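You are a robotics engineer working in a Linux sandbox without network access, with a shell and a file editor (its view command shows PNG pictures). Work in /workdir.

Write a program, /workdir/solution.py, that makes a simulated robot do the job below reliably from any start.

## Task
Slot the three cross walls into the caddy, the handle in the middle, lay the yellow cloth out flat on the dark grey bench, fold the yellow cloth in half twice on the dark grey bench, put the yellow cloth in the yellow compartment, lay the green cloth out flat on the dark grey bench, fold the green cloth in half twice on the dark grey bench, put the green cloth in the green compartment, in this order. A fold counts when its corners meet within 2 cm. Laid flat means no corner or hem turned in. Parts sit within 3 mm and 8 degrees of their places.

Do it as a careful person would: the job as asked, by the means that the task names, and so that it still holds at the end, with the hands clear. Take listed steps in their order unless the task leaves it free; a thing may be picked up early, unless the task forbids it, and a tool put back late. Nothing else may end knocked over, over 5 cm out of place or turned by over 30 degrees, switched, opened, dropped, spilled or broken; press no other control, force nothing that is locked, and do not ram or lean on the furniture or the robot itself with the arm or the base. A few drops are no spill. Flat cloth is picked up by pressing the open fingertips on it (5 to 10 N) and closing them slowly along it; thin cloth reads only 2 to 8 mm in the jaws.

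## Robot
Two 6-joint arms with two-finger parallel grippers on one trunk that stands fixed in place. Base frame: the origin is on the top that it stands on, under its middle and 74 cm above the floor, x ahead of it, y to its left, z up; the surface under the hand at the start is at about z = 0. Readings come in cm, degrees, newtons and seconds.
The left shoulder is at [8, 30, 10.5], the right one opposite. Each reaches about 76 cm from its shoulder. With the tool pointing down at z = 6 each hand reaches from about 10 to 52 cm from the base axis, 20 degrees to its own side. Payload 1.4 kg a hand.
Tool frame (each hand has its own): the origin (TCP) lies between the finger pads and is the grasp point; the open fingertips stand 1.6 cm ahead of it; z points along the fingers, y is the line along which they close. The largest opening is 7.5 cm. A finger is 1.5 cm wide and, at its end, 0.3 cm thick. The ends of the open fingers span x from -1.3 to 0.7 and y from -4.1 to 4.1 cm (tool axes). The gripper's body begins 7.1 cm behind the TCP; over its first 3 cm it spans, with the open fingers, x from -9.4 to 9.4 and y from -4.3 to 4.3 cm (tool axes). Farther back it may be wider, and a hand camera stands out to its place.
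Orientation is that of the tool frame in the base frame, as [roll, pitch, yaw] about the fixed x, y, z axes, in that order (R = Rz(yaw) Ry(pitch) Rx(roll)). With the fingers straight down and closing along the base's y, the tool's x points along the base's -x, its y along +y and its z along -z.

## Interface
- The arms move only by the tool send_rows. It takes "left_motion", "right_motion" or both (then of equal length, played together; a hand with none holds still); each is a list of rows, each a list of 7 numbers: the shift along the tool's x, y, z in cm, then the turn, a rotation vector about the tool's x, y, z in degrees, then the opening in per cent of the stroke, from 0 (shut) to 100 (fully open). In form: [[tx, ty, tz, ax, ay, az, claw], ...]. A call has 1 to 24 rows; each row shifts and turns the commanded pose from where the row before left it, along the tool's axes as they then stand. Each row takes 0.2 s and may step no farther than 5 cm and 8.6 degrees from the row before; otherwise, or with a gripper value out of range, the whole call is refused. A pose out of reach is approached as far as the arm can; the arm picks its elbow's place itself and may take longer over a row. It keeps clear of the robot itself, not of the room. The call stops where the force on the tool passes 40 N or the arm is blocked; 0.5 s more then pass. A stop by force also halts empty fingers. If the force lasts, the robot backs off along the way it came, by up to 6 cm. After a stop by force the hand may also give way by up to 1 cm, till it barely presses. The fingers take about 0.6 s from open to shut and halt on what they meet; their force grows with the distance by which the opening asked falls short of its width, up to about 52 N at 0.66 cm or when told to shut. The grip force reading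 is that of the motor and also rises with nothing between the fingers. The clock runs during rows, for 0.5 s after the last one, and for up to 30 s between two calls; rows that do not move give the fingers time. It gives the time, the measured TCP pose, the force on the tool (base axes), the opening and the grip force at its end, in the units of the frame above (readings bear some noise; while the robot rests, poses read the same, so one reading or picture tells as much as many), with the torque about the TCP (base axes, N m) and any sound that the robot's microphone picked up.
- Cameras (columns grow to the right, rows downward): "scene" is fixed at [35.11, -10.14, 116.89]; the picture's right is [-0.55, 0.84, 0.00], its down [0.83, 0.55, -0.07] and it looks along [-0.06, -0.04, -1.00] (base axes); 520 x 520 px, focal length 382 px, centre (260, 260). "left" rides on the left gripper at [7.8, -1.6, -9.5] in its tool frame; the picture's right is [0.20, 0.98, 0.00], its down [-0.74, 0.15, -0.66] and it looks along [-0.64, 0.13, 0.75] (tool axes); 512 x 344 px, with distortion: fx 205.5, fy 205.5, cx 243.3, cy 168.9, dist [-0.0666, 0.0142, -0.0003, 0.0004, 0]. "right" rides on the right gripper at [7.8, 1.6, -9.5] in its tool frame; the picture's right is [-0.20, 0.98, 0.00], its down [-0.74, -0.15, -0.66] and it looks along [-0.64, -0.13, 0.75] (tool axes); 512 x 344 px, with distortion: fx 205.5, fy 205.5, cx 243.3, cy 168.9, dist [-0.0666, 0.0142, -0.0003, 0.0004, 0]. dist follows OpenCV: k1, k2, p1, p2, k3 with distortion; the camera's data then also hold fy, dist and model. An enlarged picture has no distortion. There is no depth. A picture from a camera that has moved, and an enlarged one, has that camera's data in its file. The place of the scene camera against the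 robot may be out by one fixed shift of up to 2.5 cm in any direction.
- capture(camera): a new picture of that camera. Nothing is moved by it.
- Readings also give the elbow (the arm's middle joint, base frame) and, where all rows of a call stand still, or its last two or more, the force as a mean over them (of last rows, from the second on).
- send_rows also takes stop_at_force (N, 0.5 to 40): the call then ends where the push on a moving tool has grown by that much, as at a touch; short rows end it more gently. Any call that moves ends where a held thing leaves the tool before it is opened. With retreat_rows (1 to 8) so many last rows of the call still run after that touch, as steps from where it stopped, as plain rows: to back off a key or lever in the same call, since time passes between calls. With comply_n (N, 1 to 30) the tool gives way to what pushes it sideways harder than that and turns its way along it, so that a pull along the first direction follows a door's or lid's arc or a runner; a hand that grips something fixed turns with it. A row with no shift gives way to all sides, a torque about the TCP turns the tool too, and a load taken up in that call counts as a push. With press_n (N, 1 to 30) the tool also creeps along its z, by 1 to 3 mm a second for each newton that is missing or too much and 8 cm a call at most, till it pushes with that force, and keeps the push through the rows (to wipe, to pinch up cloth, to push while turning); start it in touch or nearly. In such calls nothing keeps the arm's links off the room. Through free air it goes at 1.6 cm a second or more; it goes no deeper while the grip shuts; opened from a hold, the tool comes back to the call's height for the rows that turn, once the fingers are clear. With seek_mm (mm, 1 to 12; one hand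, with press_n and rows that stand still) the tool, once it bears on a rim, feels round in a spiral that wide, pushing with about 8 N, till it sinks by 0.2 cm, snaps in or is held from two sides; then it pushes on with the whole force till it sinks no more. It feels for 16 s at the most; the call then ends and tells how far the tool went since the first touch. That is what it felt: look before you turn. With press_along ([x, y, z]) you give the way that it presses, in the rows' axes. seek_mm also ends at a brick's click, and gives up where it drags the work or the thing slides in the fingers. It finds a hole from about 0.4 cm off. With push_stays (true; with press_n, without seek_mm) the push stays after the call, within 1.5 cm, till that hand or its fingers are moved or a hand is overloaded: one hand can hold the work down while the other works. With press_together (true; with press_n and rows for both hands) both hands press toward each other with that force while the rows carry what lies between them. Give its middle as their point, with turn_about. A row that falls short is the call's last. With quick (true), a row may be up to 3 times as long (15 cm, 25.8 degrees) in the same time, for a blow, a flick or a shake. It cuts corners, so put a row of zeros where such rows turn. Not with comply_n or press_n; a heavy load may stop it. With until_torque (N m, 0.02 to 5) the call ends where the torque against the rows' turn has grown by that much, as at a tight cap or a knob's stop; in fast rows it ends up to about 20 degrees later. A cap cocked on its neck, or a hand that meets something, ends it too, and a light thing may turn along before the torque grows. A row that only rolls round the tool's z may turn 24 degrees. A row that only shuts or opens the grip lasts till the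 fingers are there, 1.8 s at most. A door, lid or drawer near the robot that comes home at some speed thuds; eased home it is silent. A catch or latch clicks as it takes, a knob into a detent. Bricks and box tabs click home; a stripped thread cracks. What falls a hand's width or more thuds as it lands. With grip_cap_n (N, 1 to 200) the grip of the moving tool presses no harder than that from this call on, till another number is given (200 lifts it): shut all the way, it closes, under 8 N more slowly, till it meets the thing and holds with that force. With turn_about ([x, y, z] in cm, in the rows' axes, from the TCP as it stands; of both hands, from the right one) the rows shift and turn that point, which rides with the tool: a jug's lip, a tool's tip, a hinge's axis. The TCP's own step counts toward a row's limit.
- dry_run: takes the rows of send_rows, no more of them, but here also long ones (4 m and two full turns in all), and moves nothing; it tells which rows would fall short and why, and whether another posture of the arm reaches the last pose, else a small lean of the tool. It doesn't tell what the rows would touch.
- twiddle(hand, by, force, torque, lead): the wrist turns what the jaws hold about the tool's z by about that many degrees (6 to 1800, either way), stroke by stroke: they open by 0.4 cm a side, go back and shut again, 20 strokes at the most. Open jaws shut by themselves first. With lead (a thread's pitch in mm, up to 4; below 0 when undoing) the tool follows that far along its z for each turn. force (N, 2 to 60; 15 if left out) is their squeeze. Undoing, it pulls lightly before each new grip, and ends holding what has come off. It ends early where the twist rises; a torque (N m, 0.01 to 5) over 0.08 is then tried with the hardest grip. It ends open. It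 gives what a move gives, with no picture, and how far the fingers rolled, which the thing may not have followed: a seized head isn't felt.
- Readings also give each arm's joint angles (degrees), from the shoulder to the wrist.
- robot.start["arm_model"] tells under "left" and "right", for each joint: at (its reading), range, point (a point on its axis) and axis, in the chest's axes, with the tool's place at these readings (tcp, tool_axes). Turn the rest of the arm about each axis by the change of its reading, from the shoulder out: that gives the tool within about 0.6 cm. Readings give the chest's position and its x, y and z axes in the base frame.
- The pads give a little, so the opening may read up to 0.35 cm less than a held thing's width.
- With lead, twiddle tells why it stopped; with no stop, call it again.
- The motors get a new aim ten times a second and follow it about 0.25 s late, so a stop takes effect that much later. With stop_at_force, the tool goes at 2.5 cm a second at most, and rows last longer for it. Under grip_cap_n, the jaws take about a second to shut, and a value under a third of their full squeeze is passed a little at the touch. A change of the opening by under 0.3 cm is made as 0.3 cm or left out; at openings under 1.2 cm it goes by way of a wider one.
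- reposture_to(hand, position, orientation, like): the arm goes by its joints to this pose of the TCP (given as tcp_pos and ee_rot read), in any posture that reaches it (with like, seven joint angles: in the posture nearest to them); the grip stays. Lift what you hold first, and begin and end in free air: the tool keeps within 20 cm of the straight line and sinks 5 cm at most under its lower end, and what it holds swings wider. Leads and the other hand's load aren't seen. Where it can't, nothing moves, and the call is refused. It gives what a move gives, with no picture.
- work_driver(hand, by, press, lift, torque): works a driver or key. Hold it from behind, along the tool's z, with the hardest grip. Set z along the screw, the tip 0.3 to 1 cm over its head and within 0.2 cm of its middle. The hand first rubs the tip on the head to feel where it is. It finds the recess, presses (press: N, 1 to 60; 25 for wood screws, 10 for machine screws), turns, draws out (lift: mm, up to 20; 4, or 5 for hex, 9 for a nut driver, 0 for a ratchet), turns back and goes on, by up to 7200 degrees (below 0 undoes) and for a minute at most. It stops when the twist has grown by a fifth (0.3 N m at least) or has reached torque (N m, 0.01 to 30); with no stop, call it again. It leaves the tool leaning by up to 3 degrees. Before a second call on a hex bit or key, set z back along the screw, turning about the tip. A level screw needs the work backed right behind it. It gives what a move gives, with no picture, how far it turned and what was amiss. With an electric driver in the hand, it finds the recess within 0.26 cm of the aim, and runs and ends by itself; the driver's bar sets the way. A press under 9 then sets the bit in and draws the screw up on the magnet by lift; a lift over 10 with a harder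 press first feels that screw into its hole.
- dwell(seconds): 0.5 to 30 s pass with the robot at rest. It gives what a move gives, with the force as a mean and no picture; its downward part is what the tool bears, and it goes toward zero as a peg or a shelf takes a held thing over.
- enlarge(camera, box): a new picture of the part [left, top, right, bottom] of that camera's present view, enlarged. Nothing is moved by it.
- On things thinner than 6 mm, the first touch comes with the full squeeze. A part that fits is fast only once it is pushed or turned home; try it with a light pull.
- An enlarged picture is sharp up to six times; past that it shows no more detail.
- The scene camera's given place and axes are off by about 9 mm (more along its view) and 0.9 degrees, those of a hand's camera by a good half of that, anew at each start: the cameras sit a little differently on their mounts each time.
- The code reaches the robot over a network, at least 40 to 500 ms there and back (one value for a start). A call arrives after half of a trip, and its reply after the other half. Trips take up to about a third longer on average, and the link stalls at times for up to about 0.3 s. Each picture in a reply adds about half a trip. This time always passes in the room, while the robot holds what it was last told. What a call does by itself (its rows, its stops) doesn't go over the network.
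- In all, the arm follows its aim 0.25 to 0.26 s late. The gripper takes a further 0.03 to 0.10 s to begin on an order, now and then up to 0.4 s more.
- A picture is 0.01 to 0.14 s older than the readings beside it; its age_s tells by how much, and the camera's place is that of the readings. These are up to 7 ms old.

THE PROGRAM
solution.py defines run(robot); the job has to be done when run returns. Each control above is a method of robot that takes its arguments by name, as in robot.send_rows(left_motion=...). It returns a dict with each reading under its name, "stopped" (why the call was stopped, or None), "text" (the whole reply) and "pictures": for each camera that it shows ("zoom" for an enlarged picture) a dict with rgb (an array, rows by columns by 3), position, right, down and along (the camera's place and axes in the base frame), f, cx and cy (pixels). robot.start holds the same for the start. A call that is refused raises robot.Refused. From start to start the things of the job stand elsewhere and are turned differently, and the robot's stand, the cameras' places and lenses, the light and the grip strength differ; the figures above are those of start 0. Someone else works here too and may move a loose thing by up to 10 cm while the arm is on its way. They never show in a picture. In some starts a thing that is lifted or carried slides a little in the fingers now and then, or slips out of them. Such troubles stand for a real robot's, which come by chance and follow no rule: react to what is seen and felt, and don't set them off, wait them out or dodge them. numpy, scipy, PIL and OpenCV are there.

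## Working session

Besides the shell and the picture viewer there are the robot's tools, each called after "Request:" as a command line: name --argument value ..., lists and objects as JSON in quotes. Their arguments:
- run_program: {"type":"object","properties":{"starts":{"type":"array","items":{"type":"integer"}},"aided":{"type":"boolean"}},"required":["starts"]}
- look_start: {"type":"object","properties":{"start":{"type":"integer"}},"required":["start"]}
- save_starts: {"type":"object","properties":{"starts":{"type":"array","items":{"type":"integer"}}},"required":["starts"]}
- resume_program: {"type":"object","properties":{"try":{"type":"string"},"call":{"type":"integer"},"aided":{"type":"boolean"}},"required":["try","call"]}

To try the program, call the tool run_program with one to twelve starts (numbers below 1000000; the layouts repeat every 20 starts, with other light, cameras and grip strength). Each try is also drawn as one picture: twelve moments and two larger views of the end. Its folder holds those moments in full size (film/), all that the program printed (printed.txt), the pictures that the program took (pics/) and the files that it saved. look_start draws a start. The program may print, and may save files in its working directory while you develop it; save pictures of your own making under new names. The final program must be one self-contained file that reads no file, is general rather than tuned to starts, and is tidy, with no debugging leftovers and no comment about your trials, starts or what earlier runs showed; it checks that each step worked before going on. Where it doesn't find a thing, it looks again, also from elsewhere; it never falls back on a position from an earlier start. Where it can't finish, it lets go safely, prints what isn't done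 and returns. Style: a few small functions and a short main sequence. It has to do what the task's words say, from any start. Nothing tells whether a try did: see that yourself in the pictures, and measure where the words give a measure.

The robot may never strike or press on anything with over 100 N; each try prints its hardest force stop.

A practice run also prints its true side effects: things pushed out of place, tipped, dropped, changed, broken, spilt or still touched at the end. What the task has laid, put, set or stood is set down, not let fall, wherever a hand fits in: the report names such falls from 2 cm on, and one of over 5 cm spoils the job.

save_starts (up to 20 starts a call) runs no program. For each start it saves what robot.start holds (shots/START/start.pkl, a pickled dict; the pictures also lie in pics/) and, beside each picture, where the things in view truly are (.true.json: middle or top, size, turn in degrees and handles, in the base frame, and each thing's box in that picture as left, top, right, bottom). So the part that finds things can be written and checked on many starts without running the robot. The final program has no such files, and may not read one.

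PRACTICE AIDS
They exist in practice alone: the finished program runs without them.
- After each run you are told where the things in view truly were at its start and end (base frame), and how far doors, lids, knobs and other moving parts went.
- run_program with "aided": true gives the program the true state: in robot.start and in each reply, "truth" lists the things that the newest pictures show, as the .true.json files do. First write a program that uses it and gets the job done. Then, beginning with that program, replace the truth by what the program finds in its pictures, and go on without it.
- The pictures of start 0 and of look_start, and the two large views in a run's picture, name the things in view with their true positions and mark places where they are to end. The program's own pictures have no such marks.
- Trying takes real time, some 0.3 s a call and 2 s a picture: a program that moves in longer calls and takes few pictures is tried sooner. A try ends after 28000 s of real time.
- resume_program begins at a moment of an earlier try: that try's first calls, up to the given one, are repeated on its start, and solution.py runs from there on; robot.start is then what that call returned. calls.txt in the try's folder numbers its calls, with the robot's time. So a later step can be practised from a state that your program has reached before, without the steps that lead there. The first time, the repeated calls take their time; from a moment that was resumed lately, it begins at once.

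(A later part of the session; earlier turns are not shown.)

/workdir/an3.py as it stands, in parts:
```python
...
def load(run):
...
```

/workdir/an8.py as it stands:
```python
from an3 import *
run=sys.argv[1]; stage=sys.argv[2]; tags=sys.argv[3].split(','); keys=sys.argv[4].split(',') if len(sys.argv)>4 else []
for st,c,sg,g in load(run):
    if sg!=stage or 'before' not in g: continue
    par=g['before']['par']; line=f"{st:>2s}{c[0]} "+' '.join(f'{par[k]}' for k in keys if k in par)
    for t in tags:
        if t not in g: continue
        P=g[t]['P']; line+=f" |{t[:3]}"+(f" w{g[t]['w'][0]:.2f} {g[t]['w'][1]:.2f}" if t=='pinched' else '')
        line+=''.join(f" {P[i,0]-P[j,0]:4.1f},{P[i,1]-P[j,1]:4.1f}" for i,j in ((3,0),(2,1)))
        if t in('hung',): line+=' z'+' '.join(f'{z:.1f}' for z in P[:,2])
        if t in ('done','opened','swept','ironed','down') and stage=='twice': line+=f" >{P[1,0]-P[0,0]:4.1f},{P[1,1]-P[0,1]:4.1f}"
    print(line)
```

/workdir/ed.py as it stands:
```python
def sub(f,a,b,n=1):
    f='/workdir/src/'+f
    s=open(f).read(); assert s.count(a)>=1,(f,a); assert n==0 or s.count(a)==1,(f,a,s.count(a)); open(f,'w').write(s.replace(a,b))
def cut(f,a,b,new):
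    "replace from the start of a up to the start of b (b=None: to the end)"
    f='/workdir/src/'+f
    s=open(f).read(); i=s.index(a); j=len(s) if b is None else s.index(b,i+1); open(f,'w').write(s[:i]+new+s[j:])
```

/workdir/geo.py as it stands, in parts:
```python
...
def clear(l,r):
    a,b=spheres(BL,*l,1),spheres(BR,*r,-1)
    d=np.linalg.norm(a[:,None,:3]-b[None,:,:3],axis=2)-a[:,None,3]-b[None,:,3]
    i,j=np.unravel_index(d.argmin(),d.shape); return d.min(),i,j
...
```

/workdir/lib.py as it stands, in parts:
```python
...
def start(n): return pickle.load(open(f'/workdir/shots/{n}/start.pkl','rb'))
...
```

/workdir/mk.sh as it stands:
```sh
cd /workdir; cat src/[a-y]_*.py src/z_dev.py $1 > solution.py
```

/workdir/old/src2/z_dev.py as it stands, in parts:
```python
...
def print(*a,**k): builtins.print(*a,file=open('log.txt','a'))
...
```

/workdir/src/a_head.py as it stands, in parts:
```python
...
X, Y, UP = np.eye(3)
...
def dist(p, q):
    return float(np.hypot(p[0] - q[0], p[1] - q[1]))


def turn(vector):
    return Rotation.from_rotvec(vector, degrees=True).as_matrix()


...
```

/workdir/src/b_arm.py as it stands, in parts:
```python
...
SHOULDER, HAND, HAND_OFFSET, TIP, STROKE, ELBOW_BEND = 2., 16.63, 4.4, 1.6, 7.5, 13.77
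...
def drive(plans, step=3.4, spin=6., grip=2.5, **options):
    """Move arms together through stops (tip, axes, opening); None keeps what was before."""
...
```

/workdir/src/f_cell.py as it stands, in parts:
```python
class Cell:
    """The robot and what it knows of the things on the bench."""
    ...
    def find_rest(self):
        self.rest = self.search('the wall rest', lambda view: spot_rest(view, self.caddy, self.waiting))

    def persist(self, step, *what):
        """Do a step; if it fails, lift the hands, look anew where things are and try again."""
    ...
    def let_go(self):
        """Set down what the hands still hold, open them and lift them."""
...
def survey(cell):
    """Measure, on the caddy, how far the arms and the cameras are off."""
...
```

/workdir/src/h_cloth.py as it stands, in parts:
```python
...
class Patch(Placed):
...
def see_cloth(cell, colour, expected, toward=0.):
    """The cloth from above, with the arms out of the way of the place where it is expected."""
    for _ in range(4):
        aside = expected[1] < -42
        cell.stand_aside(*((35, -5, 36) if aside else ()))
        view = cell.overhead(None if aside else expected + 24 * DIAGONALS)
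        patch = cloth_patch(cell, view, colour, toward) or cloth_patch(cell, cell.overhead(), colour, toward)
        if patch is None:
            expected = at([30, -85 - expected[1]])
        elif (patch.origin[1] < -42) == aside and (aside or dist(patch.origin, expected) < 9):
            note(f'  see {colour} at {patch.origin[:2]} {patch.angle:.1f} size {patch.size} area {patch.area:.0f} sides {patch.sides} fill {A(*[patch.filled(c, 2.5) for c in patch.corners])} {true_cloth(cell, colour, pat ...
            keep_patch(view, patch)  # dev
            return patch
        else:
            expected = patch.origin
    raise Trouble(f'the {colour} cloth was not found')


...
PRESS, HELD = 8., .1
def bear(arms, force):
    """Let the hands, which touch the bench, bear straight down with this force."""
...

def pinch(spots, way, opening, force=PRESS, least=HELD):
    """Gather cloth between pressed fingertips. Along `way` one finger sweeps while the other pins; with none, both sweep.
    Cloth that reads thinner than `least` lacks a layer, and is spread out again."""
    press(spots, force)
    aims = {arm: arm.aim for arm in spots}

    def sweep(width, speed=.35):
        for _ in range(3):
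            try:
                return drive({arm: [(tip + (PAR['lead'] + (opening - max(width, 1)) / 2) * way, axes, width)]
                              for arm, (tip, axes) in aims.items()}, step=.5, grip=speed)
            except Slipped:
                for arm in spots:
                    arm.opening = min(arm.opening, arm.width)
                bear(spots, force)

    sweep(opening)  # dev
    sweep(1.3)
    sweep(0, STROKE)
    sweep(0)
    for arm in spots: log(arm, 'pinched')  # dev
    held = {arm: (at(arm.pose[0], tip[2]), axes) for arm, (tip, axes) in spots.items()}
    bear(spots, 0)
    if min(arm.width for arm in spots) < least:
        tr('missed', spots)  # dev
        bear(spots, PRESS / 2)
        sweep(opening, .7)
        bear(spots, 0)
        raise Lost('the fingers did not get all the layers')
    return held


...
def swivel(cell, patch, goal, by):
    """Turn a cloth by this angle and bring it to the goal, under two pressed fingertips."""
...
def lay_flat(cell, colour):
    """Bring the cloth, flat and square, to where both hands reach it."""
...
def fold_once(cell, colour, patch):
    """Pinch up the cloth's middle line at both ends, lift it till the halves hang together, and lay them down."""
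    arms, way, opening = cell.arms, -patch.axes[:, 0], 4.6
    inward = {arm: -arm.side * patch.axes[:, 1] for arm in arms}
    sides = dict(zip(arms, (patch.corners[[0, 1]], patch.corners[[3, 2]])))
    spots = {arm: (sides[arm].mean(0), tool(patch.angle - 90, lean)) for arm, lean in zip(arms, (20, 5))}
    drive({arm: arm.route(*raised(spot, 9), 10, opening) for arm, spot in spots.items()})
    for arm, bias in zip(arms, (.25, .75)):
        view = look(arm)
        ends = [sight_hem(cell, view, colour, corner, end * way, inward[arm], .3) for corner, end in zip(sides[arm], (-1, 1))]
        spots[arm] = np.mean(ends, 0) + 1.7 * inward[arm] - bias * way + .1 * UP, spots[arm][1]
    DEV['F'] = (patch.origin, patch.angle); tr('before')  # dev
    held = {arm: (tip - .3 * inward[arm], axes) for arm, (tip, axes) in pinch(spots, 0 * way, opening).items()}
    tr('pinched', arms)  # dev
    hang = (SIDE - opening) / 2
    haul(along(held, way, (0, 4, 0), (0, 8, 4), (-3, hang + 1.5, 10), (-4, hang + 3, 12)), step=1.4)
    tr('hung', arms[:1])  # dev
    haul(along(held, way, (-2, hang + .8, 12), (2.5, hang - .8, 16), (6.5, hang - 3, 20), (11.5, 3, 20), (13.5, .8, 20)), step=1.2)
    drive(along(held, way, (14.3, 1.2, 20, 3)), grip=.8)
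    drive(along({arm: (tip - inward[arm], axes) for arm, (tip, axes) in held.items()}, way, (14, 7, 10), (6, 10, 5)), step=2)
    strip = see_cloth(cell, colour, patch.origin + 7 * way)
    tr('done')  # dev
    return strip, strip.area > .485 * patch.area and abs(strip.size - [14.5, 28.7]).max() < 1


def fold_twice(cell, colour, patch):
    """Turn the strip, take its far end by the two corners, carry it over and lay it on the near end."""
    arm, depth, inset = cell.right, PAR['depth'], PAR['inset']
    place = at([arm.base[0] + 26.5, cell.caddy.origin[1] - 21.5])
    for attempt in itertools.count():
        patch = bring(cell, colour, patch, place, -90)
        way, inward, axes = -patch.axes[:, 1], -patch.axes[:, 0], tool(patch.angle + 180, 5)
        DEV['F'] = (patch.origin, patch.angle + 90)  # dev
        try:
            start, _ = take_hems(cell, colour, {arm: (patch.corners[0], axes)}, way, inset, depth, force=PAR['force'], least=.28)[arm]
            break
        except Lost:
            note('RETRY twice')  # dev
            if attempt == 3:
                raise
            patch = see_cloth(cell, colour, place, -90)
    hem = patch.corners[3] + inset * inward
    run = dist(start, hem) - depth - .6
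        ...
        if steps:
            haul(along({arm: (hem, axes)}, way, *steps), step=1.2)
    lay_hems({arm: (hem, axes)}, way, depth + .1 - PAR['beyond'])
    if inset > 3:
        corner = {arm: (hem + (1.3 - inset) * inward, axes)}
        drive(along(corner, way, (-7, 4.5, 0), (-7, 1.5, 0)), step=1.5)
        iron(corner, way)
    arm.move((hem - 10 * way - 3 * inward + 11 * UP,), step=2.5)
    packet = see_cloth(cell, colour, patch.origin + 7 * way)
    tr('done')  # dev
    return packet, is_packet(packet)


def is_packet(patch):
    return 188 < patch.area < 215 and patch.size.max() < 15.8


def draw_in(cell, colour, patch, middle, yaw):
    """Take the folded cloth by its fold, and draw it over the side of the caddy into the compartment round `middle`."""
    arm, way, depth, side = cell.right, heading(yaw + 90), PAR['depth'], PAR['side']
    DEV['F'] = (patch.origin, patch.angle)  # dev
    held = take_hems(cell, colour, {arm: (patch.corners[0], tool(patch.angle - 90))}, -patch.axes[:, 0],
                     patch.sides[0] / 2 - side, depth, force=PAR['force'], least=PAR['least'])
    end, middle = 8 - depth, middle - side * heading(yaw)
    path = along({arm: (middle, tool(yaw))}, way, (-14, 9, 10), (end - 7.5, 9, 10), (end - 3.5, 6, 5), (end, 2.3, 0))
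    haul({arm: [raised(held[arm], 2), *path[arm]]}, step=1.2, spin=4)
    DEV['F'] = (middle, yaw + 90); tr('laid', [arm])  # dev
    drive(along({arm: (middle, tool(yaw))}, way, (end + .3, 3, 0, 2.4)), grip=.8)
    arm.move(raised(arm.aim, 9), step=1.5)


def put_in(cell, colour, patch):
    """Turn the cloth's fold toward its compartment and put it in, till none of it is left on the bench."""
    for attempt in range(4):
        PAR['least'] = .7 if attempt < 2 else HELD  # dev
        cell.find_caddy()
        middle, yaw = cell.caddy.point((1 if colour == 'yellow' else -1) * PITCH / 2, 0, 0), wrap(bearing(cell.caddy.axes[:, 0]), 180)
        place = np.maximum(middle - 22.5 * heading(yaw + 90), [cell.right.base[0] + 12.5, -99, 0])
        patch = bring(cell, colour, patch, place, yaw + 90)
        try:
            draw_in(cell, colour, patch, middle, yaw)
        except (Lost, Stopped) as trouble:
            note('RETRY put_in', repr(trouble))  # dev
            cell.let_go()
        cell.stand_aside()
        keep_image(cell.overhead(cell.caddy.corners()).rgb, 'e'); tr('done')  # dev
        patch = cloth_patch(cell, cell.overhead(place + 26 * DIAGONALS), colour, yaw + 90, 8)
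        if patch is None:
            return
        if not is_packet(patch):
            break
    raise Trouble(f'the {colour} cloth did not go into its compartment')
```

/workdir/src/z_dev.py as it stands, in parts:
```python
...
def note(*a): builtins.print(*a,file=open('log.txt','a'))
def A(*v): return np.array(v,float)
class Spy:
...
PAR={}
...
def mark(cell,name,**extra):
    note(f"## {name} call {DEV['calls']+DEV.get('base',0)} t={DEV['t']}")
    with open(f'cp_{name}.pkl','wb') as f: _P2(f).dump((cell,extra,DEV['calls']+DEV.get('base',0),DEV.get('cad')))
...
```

View /workdir/v/m.png

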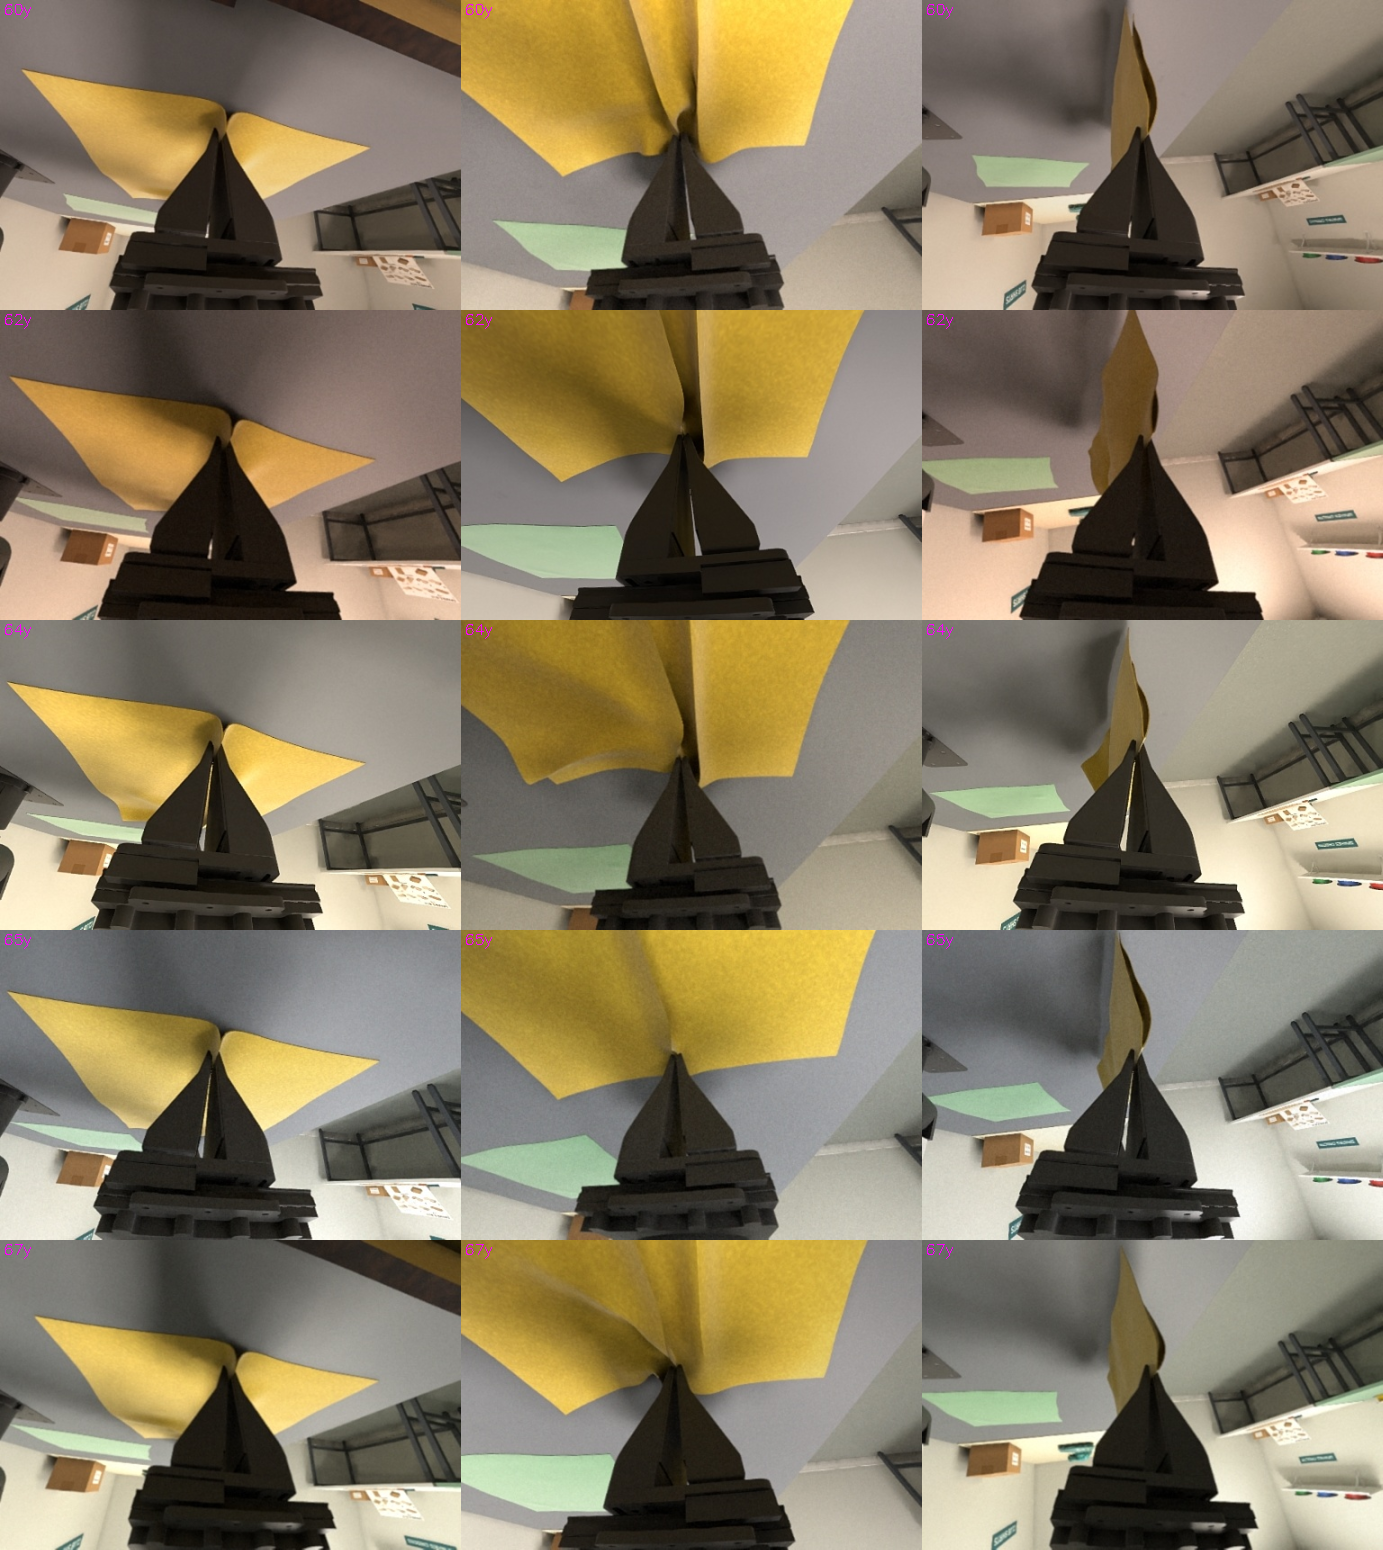

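```bash
cd /workdir && cat an3.py && cat > an10.py <<'E'
from an3 import *
for run in sys.argv[1:]:
  for st,c,sg,g in load(run):
    if sg!='once' or 'done' not in g or 'pinched' not in g: continue
    B,P,D=g['before']['P'],g['pinched']['P'],g['done']['P']; T=np.array(g['pinched']['tips'])
    # order corners: far-right, far-left, near-left, near-right
    o=[int(np.argmax(B[:,:2]@d)) for d in ([1,-1],[1,1],[-1,1],[-1,-1])]; B,P,D=B[o],P[o],D[o]
    s=f"{run} {st:>2s}{c[0]} "
    for name,f,n,t,w in (('L',1,2,T[0],g['pinched']['w'][0]),('R',0,3,T[1],g['pinched']['w'][1])):
        s+=f"|{name} w{w:.2f} tip-mid0 {t[0]-(B[f,0]+B[n,0])/2:5.2f} in {abs((P[f,1]+P[n,1])/2)-abs(t[1]):4.1f} move far {P[f,0]-B[f,0]:4.1f} near {P[n,0]-B[n,0]:4.1f} flapdiff {P[f,0]+P[n,0]-2*t[0]:5.1f} -> {D[f,0]-D[n,0]:4.1f},{D[f,1]-D[n,1]:4.1f} "
    print(s)
E
python3 an10.py 062 070; grep -h 'touch' runs/070_start60/log.txt | head -3; grep -h 'real=' runs/070_start64/log.txt | tail -1; ls -la --time-style=full-iso runs/070_start*/film.png | cut -c30-
```

```text
import json,glob,sys,numpy as np,itertools
np.set_printoptions(precision=1,suppress=True,linewidth=200)
def load(run):
    for f in sorted(glob.glob(f'runs/{run}_start*/rec.jsonl')):
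        G={}
        k=0
        for l in open(f):
            d=json.loads(l); d['P']=np.array(d['P'])
            if d['tag']=='before': k+=1
            G.setdefault((k,d['colour'],d['stage']),{})[d['tag']]=d
        for key,g in G.items(): yield f.split('/')[1][9:],key[1],key[2],g
def s(a): return ' '.join(f'{x:5.1f}' for x in np.ravel(a))
if __name__=='__main__':
  for st,c,stage,g in load(sys.argv[1]):
    if stage!=sys.argv[2] or 'before' not in g: continue
    P=g['before']['P']; o=np.lexsort((-P[:,1],-np.sign(P[:,0]))) 
    print(st,c,g['before']['par'],'n',g['before']['n'])
    for t in sys.argv[3].split(','):
        if t in g: d=g[t]; print(f'  {t:8s}','|'.join(s(p) for p in d['P'][o]),' T',s(d['tips'][0]),'|',s(d['tips'][1]),'w',d['w'])
062 32y |L w0.19 tip-mid0 -0.45 in  1.8 move far -2.2 near  2.1 flapdiff   0.8 ->  0.3,-0.1 |R w0.19 tip-mid0 -0.78 in  2.3 move far -1.8 near  2.2 flapdiff   2.0 ->  0.5,-0.5 
062 33y |L w0.17 tip-mid0  0.46 in  2.3 move far -2.0 near  2.0 flapdiff  -0.9 ->  0.4,-0.0 |R w0.19 tip-mid0  0.27 in  2.4 move far -1.8 near  2.5 flapdiff   0.2 ->  0.9,-0.6 
062 40y |L w0.17 tip-mid0 -0.18 in  2.5 move far -2.2 near  2.1 flapdiff   0.3 ->  0.1, 0.0 |R w0.24 tip-mid0 -0.47 in  2.0 move far -1.8 near  2.3 flapdiff   1.4 ->  0.7,-0.4 
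062 40g |L w0.17 tip-mid0 -0.04 in  2.4 move far -1.9 near  2.1 flapdiff   0.3 ->  0.2,-0.1 |R w0.20 tip-mid0 -0.46 in  2.1 move far -1.9 near  2.6 flapdiff   1.6 ->  0.8,-0.4 
062 41y |L w0.17 tip-mid0 -0.22 in  2.3 move far -2.1 near  2.1 flapdiff   0.4 ->  0.2, 0.0 |R w0.20 tip-mid0 -0.53 in  1.9 move far -1.7 near  2.3 flapdiff   1.7 ->  0.7,-0.2 
062 41g |L w0.17 tip-mid0 -0.10 in  2.5 move far -2.3 near  1.9 flapdiff  -0.2 ->  0.4, 0.1 |R w0.20 tip-mid0 -0.69 in  1.8 move far -1.9 near  2.4 flapdiff   1.9 ->  0.9,-0.4 
062 44y |L w0.18 tip-mid0  0.43 in  2.2 move far -1.9 near  2.4 flapdiff  -0.4 ->  0.1, 0.0 |R w0.23 tip-mid0 -0.27 in  2.1 move far -1.5 near  2.5 flapdiff   1.5 ->  0.5,-0.4 
062 44g |L w0.16 tip-mid0  0.02 in  2.6 move far -2.2 near  2.1 flapdiff  -0.1 ->  0.1, 0.4 |R w0.18 tip-mid0 -0.33 in  2.0 move far -1.5 near  2.2 flapdiff   1.4 ->  1.9, 0.1 
062 45y |L w0.21 tip-mid0 -0.12 in  1.7 move far -2.1 near  2.2 flapdiff   0.3 ->  0.2,-1.2 |R w0.17 tip-mid0 -0.47 in  2.7 move far -4.9 near  2.7 flapdiff  -1.3 -> -0.4,-1.5 
062 46y |L w0.17 tip-mid0  0.31 in  2.8 move far -2.1 near  2.3 flapdiff  -0.4 ->  0.3, 0.1 |R w0.14 tip-mid0 -0.09 in  1.5 move far -2.0 near  1.6 flapdiff  -0.2 ->  2.5,-0.2 
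062 46g |L w0.17 tip-mid0 -0.02 in  2.7 move far -1.9 near  2.2 flapdiff   0.3 ->  0.2,-0.2 |R w0.19 tip-mid0 -0.36 in  2.1 move far -1.9 near  2.2 flapdiff   1.0 ->  0.4,-0.6 
062 47y |L w0.18 tip-mid0  0.02 in  2.1 move far -2.1 near  2.2 flapdiff   0.0 ->  0.4,-0.1 |R w0.18 tip-mid0 -0.32 in  2.1 move far -1.7 near  2.7 flapdiff   1.7 ->  0.7,-0.6 
062 47g |L w0.18 tip-mid0 -0.30 in  2.4 move far -2.2 near  2.2 flapdiff   0.6 ->  0.2, 0.4 |R w0.18 tip-mid0 -0.39 in  2.1 move far -1.8 near  2.1 flapdiff   1.1 ->  1.7, 0.2 
062 48y |L w0.18 tip-mid0  0.25 in  2.4 move far -2.0 near  2.3 flapdiff  -0.2 ->  0.3,-0.3 |R w0.22 tip-mid0 -0.52 in  1.7 move far -2.0 near  2.2 flapdiff   1.2 -> -0.2,-1.0 
062 49y |L w0.24 tip-mid0  0.73 in  0.8 move far -1.8 near  1.9 flapdiff  -1.4 ->  0.7,-0.1 |R w0.19 tip-mid0  1.07 in  3.3 move far -2.0 near  2.6 flapdiff  -1.6 ->  0.7,-0.7 
062 49g |L w0.19 tip-mid0  0.14 in  2.5 move far -2.1 near  2.2 flapdiff  -0.2 ->  0.4,-0.2 |R w0.19 tip-mid0 -0.22 in  1.9 move far -1.8 near  2.2 flapdiff   0.9 ->  0.4,-0.7 
062 52y |L w0.18 tip-mid0 -0.15 in  2.1 move far -2.3 near  2.0 flapdiff   0.0 ->  0.5,-0.0 |R w0.24 tip-mid0 -0.57 in  1.9 move far -1.7 near  2.3 flapdiff   1.7 ->  0.7,-0.5 
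062 53y |L w0.18 tip-mid0  0.44 in  2.2 move far -1.8 near  2.3 flapdiff  -0.4 ->  0.8,-0.2 |R w0.18 tip-mid0 -0.91 in  2.0 move far -1.9 near  2.4 flapdiff   2.3 ->  0.8,-0.7 
070 60y |L w0.18 tip-mid0  0.51 in  1.9 move far -1.6 near  2.7 flapdiff   0.1 ->  0.4,-0.1 |R w0.31 tip-mid0 -0.04 in  2.5 move far -3.9 near  2.7 flapdiff  -1.1 ->  0.9,-0.5 
070 60g |L w0.18 tip-mid0  0.94 in  1.7 move far -1.8 near  2.4 flapdiff  -1.3 ->  0.2, 0.4 |R w0.18 tip-mid0  1.44 in  3.1 move far -1.7 near  2.2 flapdiff  -2.4 ->  1.9, 0.0 
070 61y |L w0.18 tip-mid0 -0.33 in  2.3 move far -1.9 near  2.2 flapdiff   0.9 ->  0.1,-0.8 |R w0.30 tip-mid0 -0.24 in  2.3 move far -3.6 near  3.9 flapdiff   0.8 -> -0.7,-1.0 
070 61g |L w0.18 tip-mid0  0.57 in  2.9 move far -3.9 near  3.0 flapdiff  -2.0 -> -0.0, 0.1 |R w0.22 tip-mid0 -0.61 in  1.6 move far -1.7 near  2.2 flapdiff   1.7 ->  1.0, 0.3 
070 62y |L w0.23 tip-mid0  0.62 in  1.4 move far -1.8 near  2.5 flapdiff  -0.6 ->  0.2,-1.3 |R w0.16 tip-mid0 -0.32 in  2.9 move far -4.9 near  2.8 flapdiff  -1.5 ->  0.9,-3.4 
070 62g |L w0.23 tip-mid0  0.35 in  1.9 move far -1.8 near  2.5 flapdiff  -0.0 ->  0.0, 0.5 |R w0.14 tip-mid0  0.02 in  2.5 move far -2.7 near  4.4 flapdiff   1.6 ->  1.7, 0.0 
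070 63y |L w0.17 tip-mid0 -1.09 in  2.6 move far -2.1 near  2.2 flapdiff   2.3 ->  1.8,-0.7 |R w0.19 tip-mid0 -2.61 in  2.0 move far -1.8 near  2.4 flapdiff   5.8 ->  0.1,-1.0 
070 63g |L w0.18 tip-mid0 -0.82 in  3.6 move far -4.1 near  3.4 flapdiff   1.0 -> -1.7,-0.0 |R w0.18 tip-mid0 -1.82 in  2.6 move far -1.7 near  2.1 flapdiff   4.0 ->  1.9, 0.1 
070 64y |L w0.23 tip-mid0  0.12 in  2.0 move far -1.9 near  2.3 flapdiff   0.1 ->  0.4,-1.3 |R w0.17 tip-mid0 -0.24 in  2.0 move far -4.8 near  2.7 flapdiff  -1.7 ->  5.0,-9.8 
070 64g |L w0.23 tip-mid0  0.46 in  2.2 move far -1.7 near  2.4 flapdiff  -0.2 ->  0.3, 0.3 |R w0.17 tip-mid0 -0.30 in  2.2 move far -1.8 near  2.1 flapdiff   0.9 ->  1.8,-0.0 
070 65y |L w0.18 tip-mid0  0.41 in  2.4 move far -2.0 near  2.2 flapdiff  -0.6 ->  0.1, 0.6 |R w0.18 tip-mid0 -0.13 in  2.2 move far -1.7 near  2.2 flapdiff   0.8 ->  3.5, 0.1 
070 65g |L w0.22 tip-mid0 -0.43 in  1.2 move far -2.0 near  2.2 flapdiff   1.0 ->  0.4,-1.0 |R w0.18 tip-mid0  0.09 in  3.1 move far -2.9 near  5.1 flapdiff   2.0 -> -1.5,-1.8 
070 66y |L w0.17 tip-mid0  0.20 in  2.5 move far -1.7 near  2.5 flapdiff   0.4 ->  0.1,-0.8 |R w0.38 tip-mid0  0.24 in  2.0 move far -3.1 near  2.3 flapdiff  -1.3 -> -0.1,-1.0 
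070 66g |L w0.17 tip-mid0  0.52 in  2.6 move far -1.7 near  2.4 flapdiff  -0.3 ->  0.2,-0.2 |R w0.20 tip-mid0  0.45 in  2.1 move far -3.2 near  3.0 flapdiff  -1.1 ->  4.7,-1.2 
070 67y |L w0.19 tip-mid0  0.28 in  2.0 move far -1.9 near  2.4 flapdiff  -0.0 ->  0.1,-1.5 |R w0.20 tip-mid0  0.24 in  2.7 move far -3.0 near  3.9 flapdiff   0.5 -> -2.9,-1.4 
070 67g |L w0.22 tip-mid0 -1.12 in  0.7 move far -1.9 near  2.3 flapdiff   2.6 ->  0.2,-1.5 |R w0.19 tip-mid0 -0.13 in  3.7 move far -2.7 near  1.9 flapdiff  -0.6 -> -3.2,-2.5 
070 68y |L w0.22 tip-mid0  0.77 in  1.7 move far -1.6 near  2.4 flapdiff  -0.8 ->  5.3,-1.0 |R w0.22 tip-mid0  0.32 in  2.6 move far -4.6 near  3.0 flapdiff  -2.2 -> -0.2,-2.3 
070 68g |L w0.18 tip-mid0  0.66 in  2.9 move far -1.8 near  2.2 flapdiff  -0.9 ->  2.5,-1.1 |R w0.13 tip-mid0  0.29 in  2.1 move far -1.9 near  2.2 flapdiff  -0.3 ->  5.0,-1.2 
070 69y |L w0.22 tip-mid0  0.07 in  2.5 move far -2.0 near  2.4 flapdiff   0.3 ->  0.4,-0.4 |R w0.22 tip-mid0 -0.63 in  2.2 move far -1.9 near  2.2 flapdiff   1.6 ->  0.4,-0.8 
070 69g |L w0.19 tip-mid0  0.12 in  2.0 move far -1.9 near  2.2 flapdiff   0.1 ->  0.3,-1.1 |R w0.32 tip-mid0 -0.15 in  2.6 move far -3.8 near  4.4 flapdiff   0.9 -> -1.0,-1.2 
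070 72y |L w0.18 tip-mid0 -0.10 in  2.2 move far -2.1 near  2.3 flapdiff   0.4 ->  0.6,-0.5 |R w0.18 tip-mid0 -0.25 in  2.4 move far -1.6 near  2.1 flapdiff   1.0 -> -0.2,-0.9 
070 72g |L w0.22 tip-mid0 -1.63 in  2.1 move far -1.9 near  2.3 flapdiff   3.7 ->  2.1, 0.1 |R w0.18 tip-mid0 -1.28 in  2.7 move far -1.6 near  2.0 flapdiff   3.0 ->  0.1, 0.1 
070 73y |L w0.19 tip-mid0 -0.41 in  2.3 move far -2.0 near  2.2 flapdiff   1.0 ->  0.5, 0.5 |R w0.13 tip-mid0 -0.58 in  2.5 move far -2.3 near  3.8 flapdiff   2.6 ->  3.1, 0.2 
  touch l t=227.2 c=130 real=391 tip=[ 32.68 -13.67   0.64] d=[ 0.05 -0.02  0.54] dR=[-0.  -0.   0.1] F=[ 1.7 -2.   5.8] w=4.58
  touch r t=227.2 c=130 real=391 tip=[ 34.47 -37.38   0.1 ] d=[-0.09 -0.01  0.  ] dR=[ 0.  -0.1 -0.1] F=[-0.3 -1.2  0.9] w=4.63
  touch r t=281.3 c=160 real=505 tip=[ 26.12 -25.63   0.14] d=[-0.18 -0.08  0.04] dR=[-0.2 -0.1 -0.4] F=[-0.5 -0.6  2.8] w=7.49
  gripped r t=1801.7 c=926 real=3230 tip=[ -6.78 -40.93   1.03] d=[-0.15 -0.17 -0.12] dR=[-0.4  0.4 -0.2] F=[-0.1  1.5  1.2] w=1.52
785 1970-01-01 00:00:00.000000000 +0000 runs/070_start60/film.png
862 1970-01-01 00:00:00.000000000 +0000 runs/070_start61/film.png
461 1970-01-01 00:00:00.000000000 +0000 runs/070_start62/film.png
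241 1970-01-01 00:00:00.000000000 +0000 runs/070_start63/film.png
472 1970-01-01 00:00:00.000000000 +0000 runs/070_start64/film.png
008 1970-01-01 00:00:00.000000000 +0000 runs/070_start65/film.png
234 1970-01-01 00:00:00.000000000 +0000 runs/070_start66/film.png
961 1970-01-01 00:00:00.000000000 +0000 runs/070_start67/film.png
275 1970-01-01 00:00:00.000000000 +0000 runs/070_start68/film.png
167 1970-01-01 00:00:00.000000000 +0000 runs/070_start69/film.png
619 1970-01-01 00:00:00.000000000 +0000 runs/070_start72/film.png
070 1970-01-01 00:00:00.000000000 +0000 runs/070_start73/film.png
```

```bash
cd /workdir && diff old/src11/h_cloth.py src/h_cloth.py | grep -n -i -B1 -A3 'bias' ; grep -n 'bias' old/src*/h_cloth.py | cut -c1-200; python3 an8.py 070 twice before,missed,pinched,down,done lead,force,inset
```

```text
211-331c360
212:<     for arm, bias in zip(arms, (.1, .45)):
213----
214:>     for arm, bias in zip(arms, (.25, .75)):
215-352,355c381,393
216-<     patch = bring(cell, colour, patch, at([arm.base[0] + 26, cell.caddy.origin[1] - 22.5]), -90)
217-<     way, inward, axes = -patch.axes[:, 1], -patch.axes[:, 0], tool(patch.angle + 180, 5)
old/src11/h_cloth.py:331:    for arm, bias in zip(arms, (.1, .45)):
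old/src11/h_cloth.py:334:        spots[arm] = np.mean(ends, 0) + 1.7 * inward[arm] - bias * way + .1 * UP, spots[arm][1]
old/src12/h_cloth.py:360:    for arm, bias in zip(arms, (.25, .75)):
old/src12/h_cloth.py:363:        spots[arm] = np.mean(ends, 0) + 1.7 * inward[arm] - bias * way + .1 * UP, spots[arm][1]
60g -0.2 8 4.4 |bef  0.0, 1.8 -0.4, 0.3 |pin w2.96 0.42 -0.7, 2.3 -1.5,-0.5 |dow -0.6, 2.3 -1.2,-0.9 > 5.0, 1.1 |don -0.5, 2.4  2.2,-0.0 >-0.8,-0.1
61g 0.15 8 4.4 |bef -0.2, 0.9  0.1, 0.2 |pin w3.00 0.33 -0.3, 0.8 -0.5, 0.5 |dow  0.1, 0.9 -0.7, 0.9 > 7.0, 1.7 |don  0.0, 1.0  1.8,-0.5 >-0.6, 0.1
62g -0.2 13 4.4 |bef -0.1, 1.4 -0.5, 0.1 |pin w3.04 0.35 -0.7, 1.7 -0.1,-0.3 |dow -0.4, 1.5  0.7, 0.8 > 4.7, 1.3 |don -0.3, 1.5  1.4, 0.1 >-1.3,-0.3
63y 0.15 13 4.4 |bef  0.4,-0.0  1.2, 2.1 |mis  1.0, 0.0 -0.8,-0.8
63y 0.15 13 4.4 |bef  1.1, 0.1  1.0, 2.4 |pin w3.02 1.18  1.1, 0.1 -0.7, 2.2 |dow  1.3, 0.1  2.0, 3.8 > 3.1,-0.2 |don  1.3, 0.1  1.4, 2.5 > 0.1,-0.6
63g 0.15 13 4.4 |bef -0.1, 1.7 -0.0,-1.5 |pin w3.04 0.29 -0.2, 1.7  0.5,-1.0 |dow -0.0, 1.9  0.4,-1.2 > 4.2, 1.9 |don  0.1, 1.9  0.8,-1.2 >-0.3, 1.8
64g 0.15 13 3.6 |bef -0.0, 1.7 -0.3, 0.3 |pin w2.97 0.40 -0.8, 2.3  0.2, 0.1 |dow -0.6, 2.3  0.2,-0.1 > 4.0, 0.5 |don -0.5, 2.3  1.8,-0.1 >-1.5, 0.0
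65g -0.2 13 4.4 |bef  1.4,-1.4  1.2, 0.5 |mis  1.1,-0.9  0.8,-1.3
65g -0.2 13 4.4 |bef  1.3,-0.9  0.8,-1.1 |mis  1.3,-0.8  0.3,-0.9
65g -0.2 13 4.4 |bef  1.2,-0.8  1.1,-0.6 |mis  1.0,-0.5  3.0,-1.5
65g -0.2 13 4.4 |bef  1.0,-0.6  0.6,-1.2 |mis  0.0, 0.3  2.2, 0.4
66g 0.15 8 3.6 |bef  0.2, 1.9  0.1, 0.3 |pin w3.02 0.35  0.1, 1.8 -0.8,-0.0 |dow  0.2, 1.8 -0.6, 0.0 > 3.8, 0.2 |don  0.2, 1.9  0.7, 0.1 >-1.0,-0.0
67y 0.15 8 3.6 |bef  1.3,-3.0  1.5, 0.1 |mis  1.2,-2.2  0.2, 0.4
67y 0.15 8 3.6 |bef  1.2,-2.2  0.8,-0.2 |mis  1.2,-2.2 -0.1, 2.2
67y 0.15 8 3.6 |bef  1.2,-2.2  1.1,-0.4 |pin w2.96 0.34  1.1,-2.2  1.1, 2.6 |dow  1.2,-2.3  2.5, 0.9 > 2.2,-1.5 |don  1.2,-2.3  0.1, 0.1 > 1.1,-2.2
67g 0.15 8 4.4 |bef  2.1,-3.1  1.7, 0.1 |mis  1.9,-3.0  0.8, 0.4
67g 0.15 8 4.4 |bef  2.0,-3.0  1.5, 1.1 |mis  1.8,-2.7  1.3, 2.4
67g 0.15 8 4.4 |bef  1.8,-2.8  1.2,-0.1 |mis  1.4,-2.5  0.8, 1.9
67g 0.15 8 4.4 |bef  1.4,-2.5  0.8, 0.1 |mis  1.0,-1.8  1.8, 1.8
68g -0.2 13 4.4 |bef  1.3, 4.0  1.1, 2.8 |mis -0.2, 5.3  2.1, 2.4
68g -0.2 13 4.4 |bef  0.1, 5.3  0.6, 1.1 |mis  0.1, 5.2  0.1, 2.8
68g -0.2 13 4.4 |bef  0.1, 5.2  1.1, 2.2 |pin w3.00 0.29 -0.9, 6.4  0.9, 3.0 |dow -0.4, 6.7  2.6, 2.9 > 2.2, 0.0 |don  0.8, 6.5 -0.7, 2.6 > 1.4,-0.5
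69y 0.15 8 3.6 |bef  0.8, 0.3  0.4, 0.4 |pin w3.04 0.45  0.5, 0.6 -0.9,-0.0 |dow  0.9, 0.5 -0.7,-0.0 > 4.2, 0.1 |don  0.8, 0.6  0.8, 0.0 >-0.8,-0.0
69g -0.2 13 3.6 |bef  1.2,-1.1  1.2, 0.2 |mis  0.9,-0.6  0.1, 0.1
69g -0.2 13 3.6 |bef  1.0,-0.6  1.0, 0.0 |mis  0.8,-0.3  1.8,-0.9
69g -0.2 13 3.6 |bef  0.8,-0.3  0.5, 0.0 |pin w3.04 1.09  0.3, 0.4  1.1, 0.0 |dow  0.5, 0.6 14.2,-5.6 > 2.4, 0.4 |don  0.5, 0.6 14.8,-6.1 > 0.4, 0.5
72y 0.15 13 4.4 |bef  0.8,-0.3  0.4, 0.6 |pin w2.98 0.30  0.5, 0.0 -1.2,-0.7 |dow  1.1, 0.0 -0.4,-0.2 > 5.2, 0.7 |don  1.1, 0.0  1.0, 0.0 >-0.8, 0.1
72g -0.2 13 4.4 |bef 27.6, 2.6 27.5, 0.3 |pin w3.00 0.32 23.5, 3.1 25.6, 1.5 |dow  4.7, 2.5  5.6, 0.8 > 0.1, 0.2 |don  1.8, 3.3  0.3, 0.4 > 0.0, 0.2
73y 0.15 13 3.6 |bef -0.1, 2.9 -0.4, 0.6 |pin w3.01 0.29 -0.2, 2.8  0.5, 0.6 |dow -0.0, 3.1 -0.5, 0.0 > 4.4, 0.6 |don -0.0, 3.1  1.7,-0.2 >-1.1, 0.0
```

```bash
cd /workdir && PYTHONPATH=. python3 - <<'E'
from ed import *
f='h_cloth.py'
sub(f,'''    def sweep(width, speed=.35):
        for _ in range(3):
            try:
                return drive({arm: [(tip + (PAR['lead'] + (opening - max(width, 1)) / 2) * way, axes, width)]
                              for arm, (tip, axes) in aims.items()}, step=.5, grip=speed)
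''','''    def sweep(*widths, speed=.35):
        for _ in range(3):
            try:
                return drive({arm: [(tip + (opening - max(width, 1)) / 2 * way,
                                     turn(np.degrees(stack / max(width, 2) - stack / opening) * np.cross(way, UP)) @ axes, width)
                                    for width in widths] for arm, (tip, axes) in aims.items()}, step=.5, grip=speed)
''')
sub(f,'''                    arm.opening = min(arm.opening, arm.width)
                bear(spots, force)

    sweep(opening)  # dev
    sweep(1.3)
    sweep(0, STROKE)
''','''                    arm.opening = min(arm.opening, arm.width)
                bear(spots, force)
                widths = widths[-1:]

    sweep(*np.linspace(opening, 1.3, 4)[1:])
    sweep(0, speed=STROKE)
''')
sub(f,"sweep(opening, .7)","sweep(opening, speed=.7)")
sub(f,"def pinch(spots, way, opening, force=PRESS, least=HELD):","def pinch(spots, way, opening, force=PRESS, least=HELD, stack=0.):")
sub(f,"arms, way, opening = cell.arms, -patch.axes[:, 0], 4.6","arms, way, opening = cell.arms, -patch.axes[:, 0], PAR['opening']")
sub(f,"zip(arms, (.25, .75))","zip(arms, (0, PAR['bias']))")
sub(f,"force=PAR['force'], least=.28)","force=PAR['force'], least=.28, stack=PAR['stack'])")
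sub(f,"force=PAR['force'], least=PAR['least'])","force=PAR['force'], least=PAR['least'], stack=PAR['stack'])")
sub(f,"packet = see_cloth(cell, colour, patch.origin + 7 * way)","packet = see_cloth(cell, colour, patch.origin + 7 * way, PAR['toward'])")
sub(f,'''    for _ in range(3):
        if dist(patch.origin, goal) < 2 and abs(patch.angle - angle) < 8:
            break
        swivel(cell, patch, goal, angle - patch.angle)
        patch = see_cloth(cell, colour, goal, angle)''','''    for _ in range(4):
        if dist(patch.origin, goal) < 2 and abs(patch.angle - angle) < 8:
            break
        by = np.clip(angle - patch.angle, -110, 110)
        swivel(cell, patch, goal, by)
        patch = see_cloth(cell, colour, goal, patch.angle + by)''')
sub(f,"PAR['least'] = .7 if attempt < 2 else HELD  # dev","PAR['least'] = .66 if attempt < 2 else HELD  # dev")
sub(f,'''        if not is_packet(patch):
            break
''','')
E
cat > e35.py <<'E'
def run(robot):
    cell=DEV['cell']=Cell(Spy(robot))
    rng=np.random.default_rng(int(robot.start['pictures']['scene']['rgb'].astype(int).sum()))
    pick=lambda *v: v[rng.integers(len(v))]
    def stage(name,**par): DEV['stage']=name; PAR.clear(); PAR.update(par); note('PAR',name,par)
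    try:
        survey(cell); cell.find_rest()
        cell.persist(move_rest,A(-8,-41.5,0))
        for colour in ('yellow','green'):
            DEV['colour']=colour; mark(cell,colour)
            try:
                stage('flat',gap=.8); p=lay_flat(cell,colour); mark(cell,colour+'flat',p=p)
                stage('once',opening=pick(4.6,5.2),bias=pick(-.15,.1)); p,ok=fold_once(cell,colour,p); mark(cell,colour+'once',p=p); note('OK once',ok)
                toward=pick(0,180,180,-90,-90)
                stage('twice',depth=4.3,inset=4,beyond=1.7,force=11,gap=.7,stack=pick(0,.15),toward=toward); p,ok=fold_twice(cell,colour,p); mark(cell,colour+'twice',p=p); note('OK twice',ok)
                stage('in',depth=pick(4.6,6.4),force=13,side=0,gap=1.,stack=pick(.25,.5),toward=toward); put_in(cell,colour,p); mark(cell,colour+'in')
            except Trouble as e:
                note('TROUBLE',e,traceback.format_exc()); cell.let_go(); break
    except Exception: note(traceback.format_exc())
E
bash mk.sh e35.py && cat mockc.py | head -80; grep -n "move_rest" e2*.py e3[0-3].py | cut -c1-200 | tail -4; cat an7.py
```

```text
# whole pipeline offline, with a made-up cloth
import sys,pickle,os,numpy as np
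from mock import Mock
def go(n,show):
    g={}; exec(open('/workdir/solution.py').read(),g); os.chdir('/workdir'); m=Mock(n)
    os.makedirs('/tmp/mock',exist_ok=True); os.chdir('/tmp/mock'); os.system('rm -f *')
    fit0=g['fit']
    g['fit']=lambda v,b,w,o=(),**k: fit0(v,b,w,o,**k) if v.size[0]==v.size[1] else (b,.5)
    g['Arm'].width=property(lambda a: float(a.read('gripper_width')) if a.read('gripper_width')>.25 else type('W',(float,),{'__lt__':lambda s,o:o>.3,'__gt__':lambda s,o:True})(.4))
    g['solve_errors']=lambda arms,s,c:(c,[1]*6)
    S={}
    def see(cell,colour,expected,toward=0.):
        cell.stand_aside(); st=g['DEV']['stage']; k=S[colour,st]=S.get((colour,st),0)+1; g['DEV']['view']=None
        s={'flat':(28.4,28.4),'once':(14.2,28.4),'twice':(14,28) if k==1 else (14,14),'in':(14,14)}[st]; ang=toward-ANG
        if st=='flat' and k>1: expected=np.array([32.5,-25.1,0])
        if st=='flat' and k==1: ang=30
        if st=='flat' and k==2: s=(SP,SP); expected=np.array([43-SP/2,-23.5,0])
        G=g['ground_grid']((-s[0]/2-1,-s[1]/2-1),(s[0]/2+1,s[1]/2+1),.2); mask=(abs(G[...,0])<s[0]/2)&(abs(G[...,1])<s[1]/2)
        return g['Patch'](G@g['turn']([0,0,-ang])+expected,mask,toward)
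    g['see_cloth']=see; g['sight_hem']=lambda cell,v,c,corner,o,i,s,d=0:corner+i*s; g['tr']=g['keep_patch']=g['cloth_patch']=lambda *a:None
    if SKIP: g['slot_wall']=lambda cell,i:(cell.slotted.append(i),cell.waiting.pop(),setattr(cell,'rest',g['rest_with'](cell.waiting).placed(*cell.rest.pose)))
    g['run'](m); L=[l for l in open('log.txt') if l.startswith(('##','== move','Trou','  File','RETRY',' spread','   span','   STOP','   TEXT')) or 'Error' in l or 'Trouble' in l]; print(n,''.join(L)[-show:])
ANG=float(os.environ.get('ANG',0)); SKIP=int(os.environ.get('SKIP',1)); SP=float(os.environ.get('SP',20))
for n in sys.argv[2:]: go(int(n),int(sys.argv[1]))
e26.py:9:        move_rest(cell,A(-10,-40.7,0))
e30.py:9:        cell.persist(move_rest,A(-10,-40.7,0))
e31.py:10:        cell.persist(move_rest,A(-10,-40.7,0))
e31.py:27:        cell.persist(move_rest,at(cell.home[0]),[bearing(cell.home[1][:,0])]); cell.stand_aside()
from an3 import *
run=sys.argv[1]; stage=sys.argv[2]; tags=sys.argv[3].split(','); keys=sys.argv[4].split(',') if len(sys.argv)>4 else []
for st,c,sg,g in load(run):
    if sg!=stage or tags[0] not in g: continue
    par=g[tags[0]]['par']; line=f"{st:>2s}{c[0]} "+' '.join(f'{par[k]}' for k in keys if k in par)
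    for t in tags:
        if t not in g: continue
        P=g[t]['P']; line+=f" |{t[:3]} w{g[t]['w'][1]:.2f}"
        if t==tags[0]: line+=f" ({P[0,0]:5.1f})"; P0=P
        elif t=='pinched': line+=f" ({P[0,0]-P0[0,0]:4.1f})"
        line+=''.join(f" {P[i,0]-P[0,0]:4.1f},{P[i,1]-P[0,1]:4.1f}" for i in (3,1,2))
        line+=f" m{max(np.linalg.norm(a-b) for a in P for b in P):.1f}"
    print(line)
```

```bash
cd /workdir && sed -i 's/A(-8,-41.5,0)/A(-10,-40.7,0)/' e35.py && bash mk.sh e35.py && time python3 mockc.py 700 0 2
```

```text
0  0.4]
   span 24.2 taut 24.7 w [0.4, 0.4]
   span 25.7 taut 26.2 w [0.4, 0.4]
## yellowflat call 75 t=136.4
## yellowonce call 98 t=179.0
## yellowtwice call 156 t=283.2
RETRY put_in Lost('the fingers did not get all the layers')
## yellowin call 208 t=361.6
## green call 208 t=361.6
 spread [ 43.  -13.5   0. ] [ 43.  -33.3   0. ] angle 0
   span 19.7 taut 20.4 w [0.4, 0.4]
   span 21.2 taut 21.8 w [0.4, 0.4]
   span 22.7 taut 23.2 w [0.4, 0.4]
   span 24.2 taut 24.7 w [0.4, 0.4]
   span 25.7 taut 26.2 w [0.4, 0.4]
## greenflat call 256 t=449.0
## greenonce call 279 t=491.6
## greentwice call 337 t=595.8
RETRY put_in Lost('the fingers did not get all the layers')
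## greenin call 390 t=676.4

2  0.4]
   span 24.2 taut 24.7 w [0.4, 0.4]
   span 25.7 taut 26.2 w [0.4, 0.4]
## yellowflat call 74 t=133.2
## yellowonce call 97 t=175.8
## yellowtwice call 155 t=280.0
RETRY put_in Lost('the fingers did not get all the layers')
## yellowin call 225 t=395.6
## green call 225 t=395.6
 spread [ 43.  -13.5   0. ] [ 43.  -33.3   0. ] angle 0
   span 19.7 taut 20.4 w [0.4, 0.4]
   span 21.2 taut 21.8 w [0.4, 0.4]
   span 22.7 taut 23.2 w [0.4, 0.4]
   span 24.2 taut 24.7 w [0.4, 0.4]
   span 25.7 taut 26.2 w [0.4, 0.4]
## greenflat call 273 t=483.0
## greenonce call 296 t=525.6
## greentwice call 354 t=629.8
RETRY put_in Lost('the fingers did not get all the layers')
## greenin call 406 t=708.2

real	0m33.900s
user	0m34.680s
sys	0m0.425s
```

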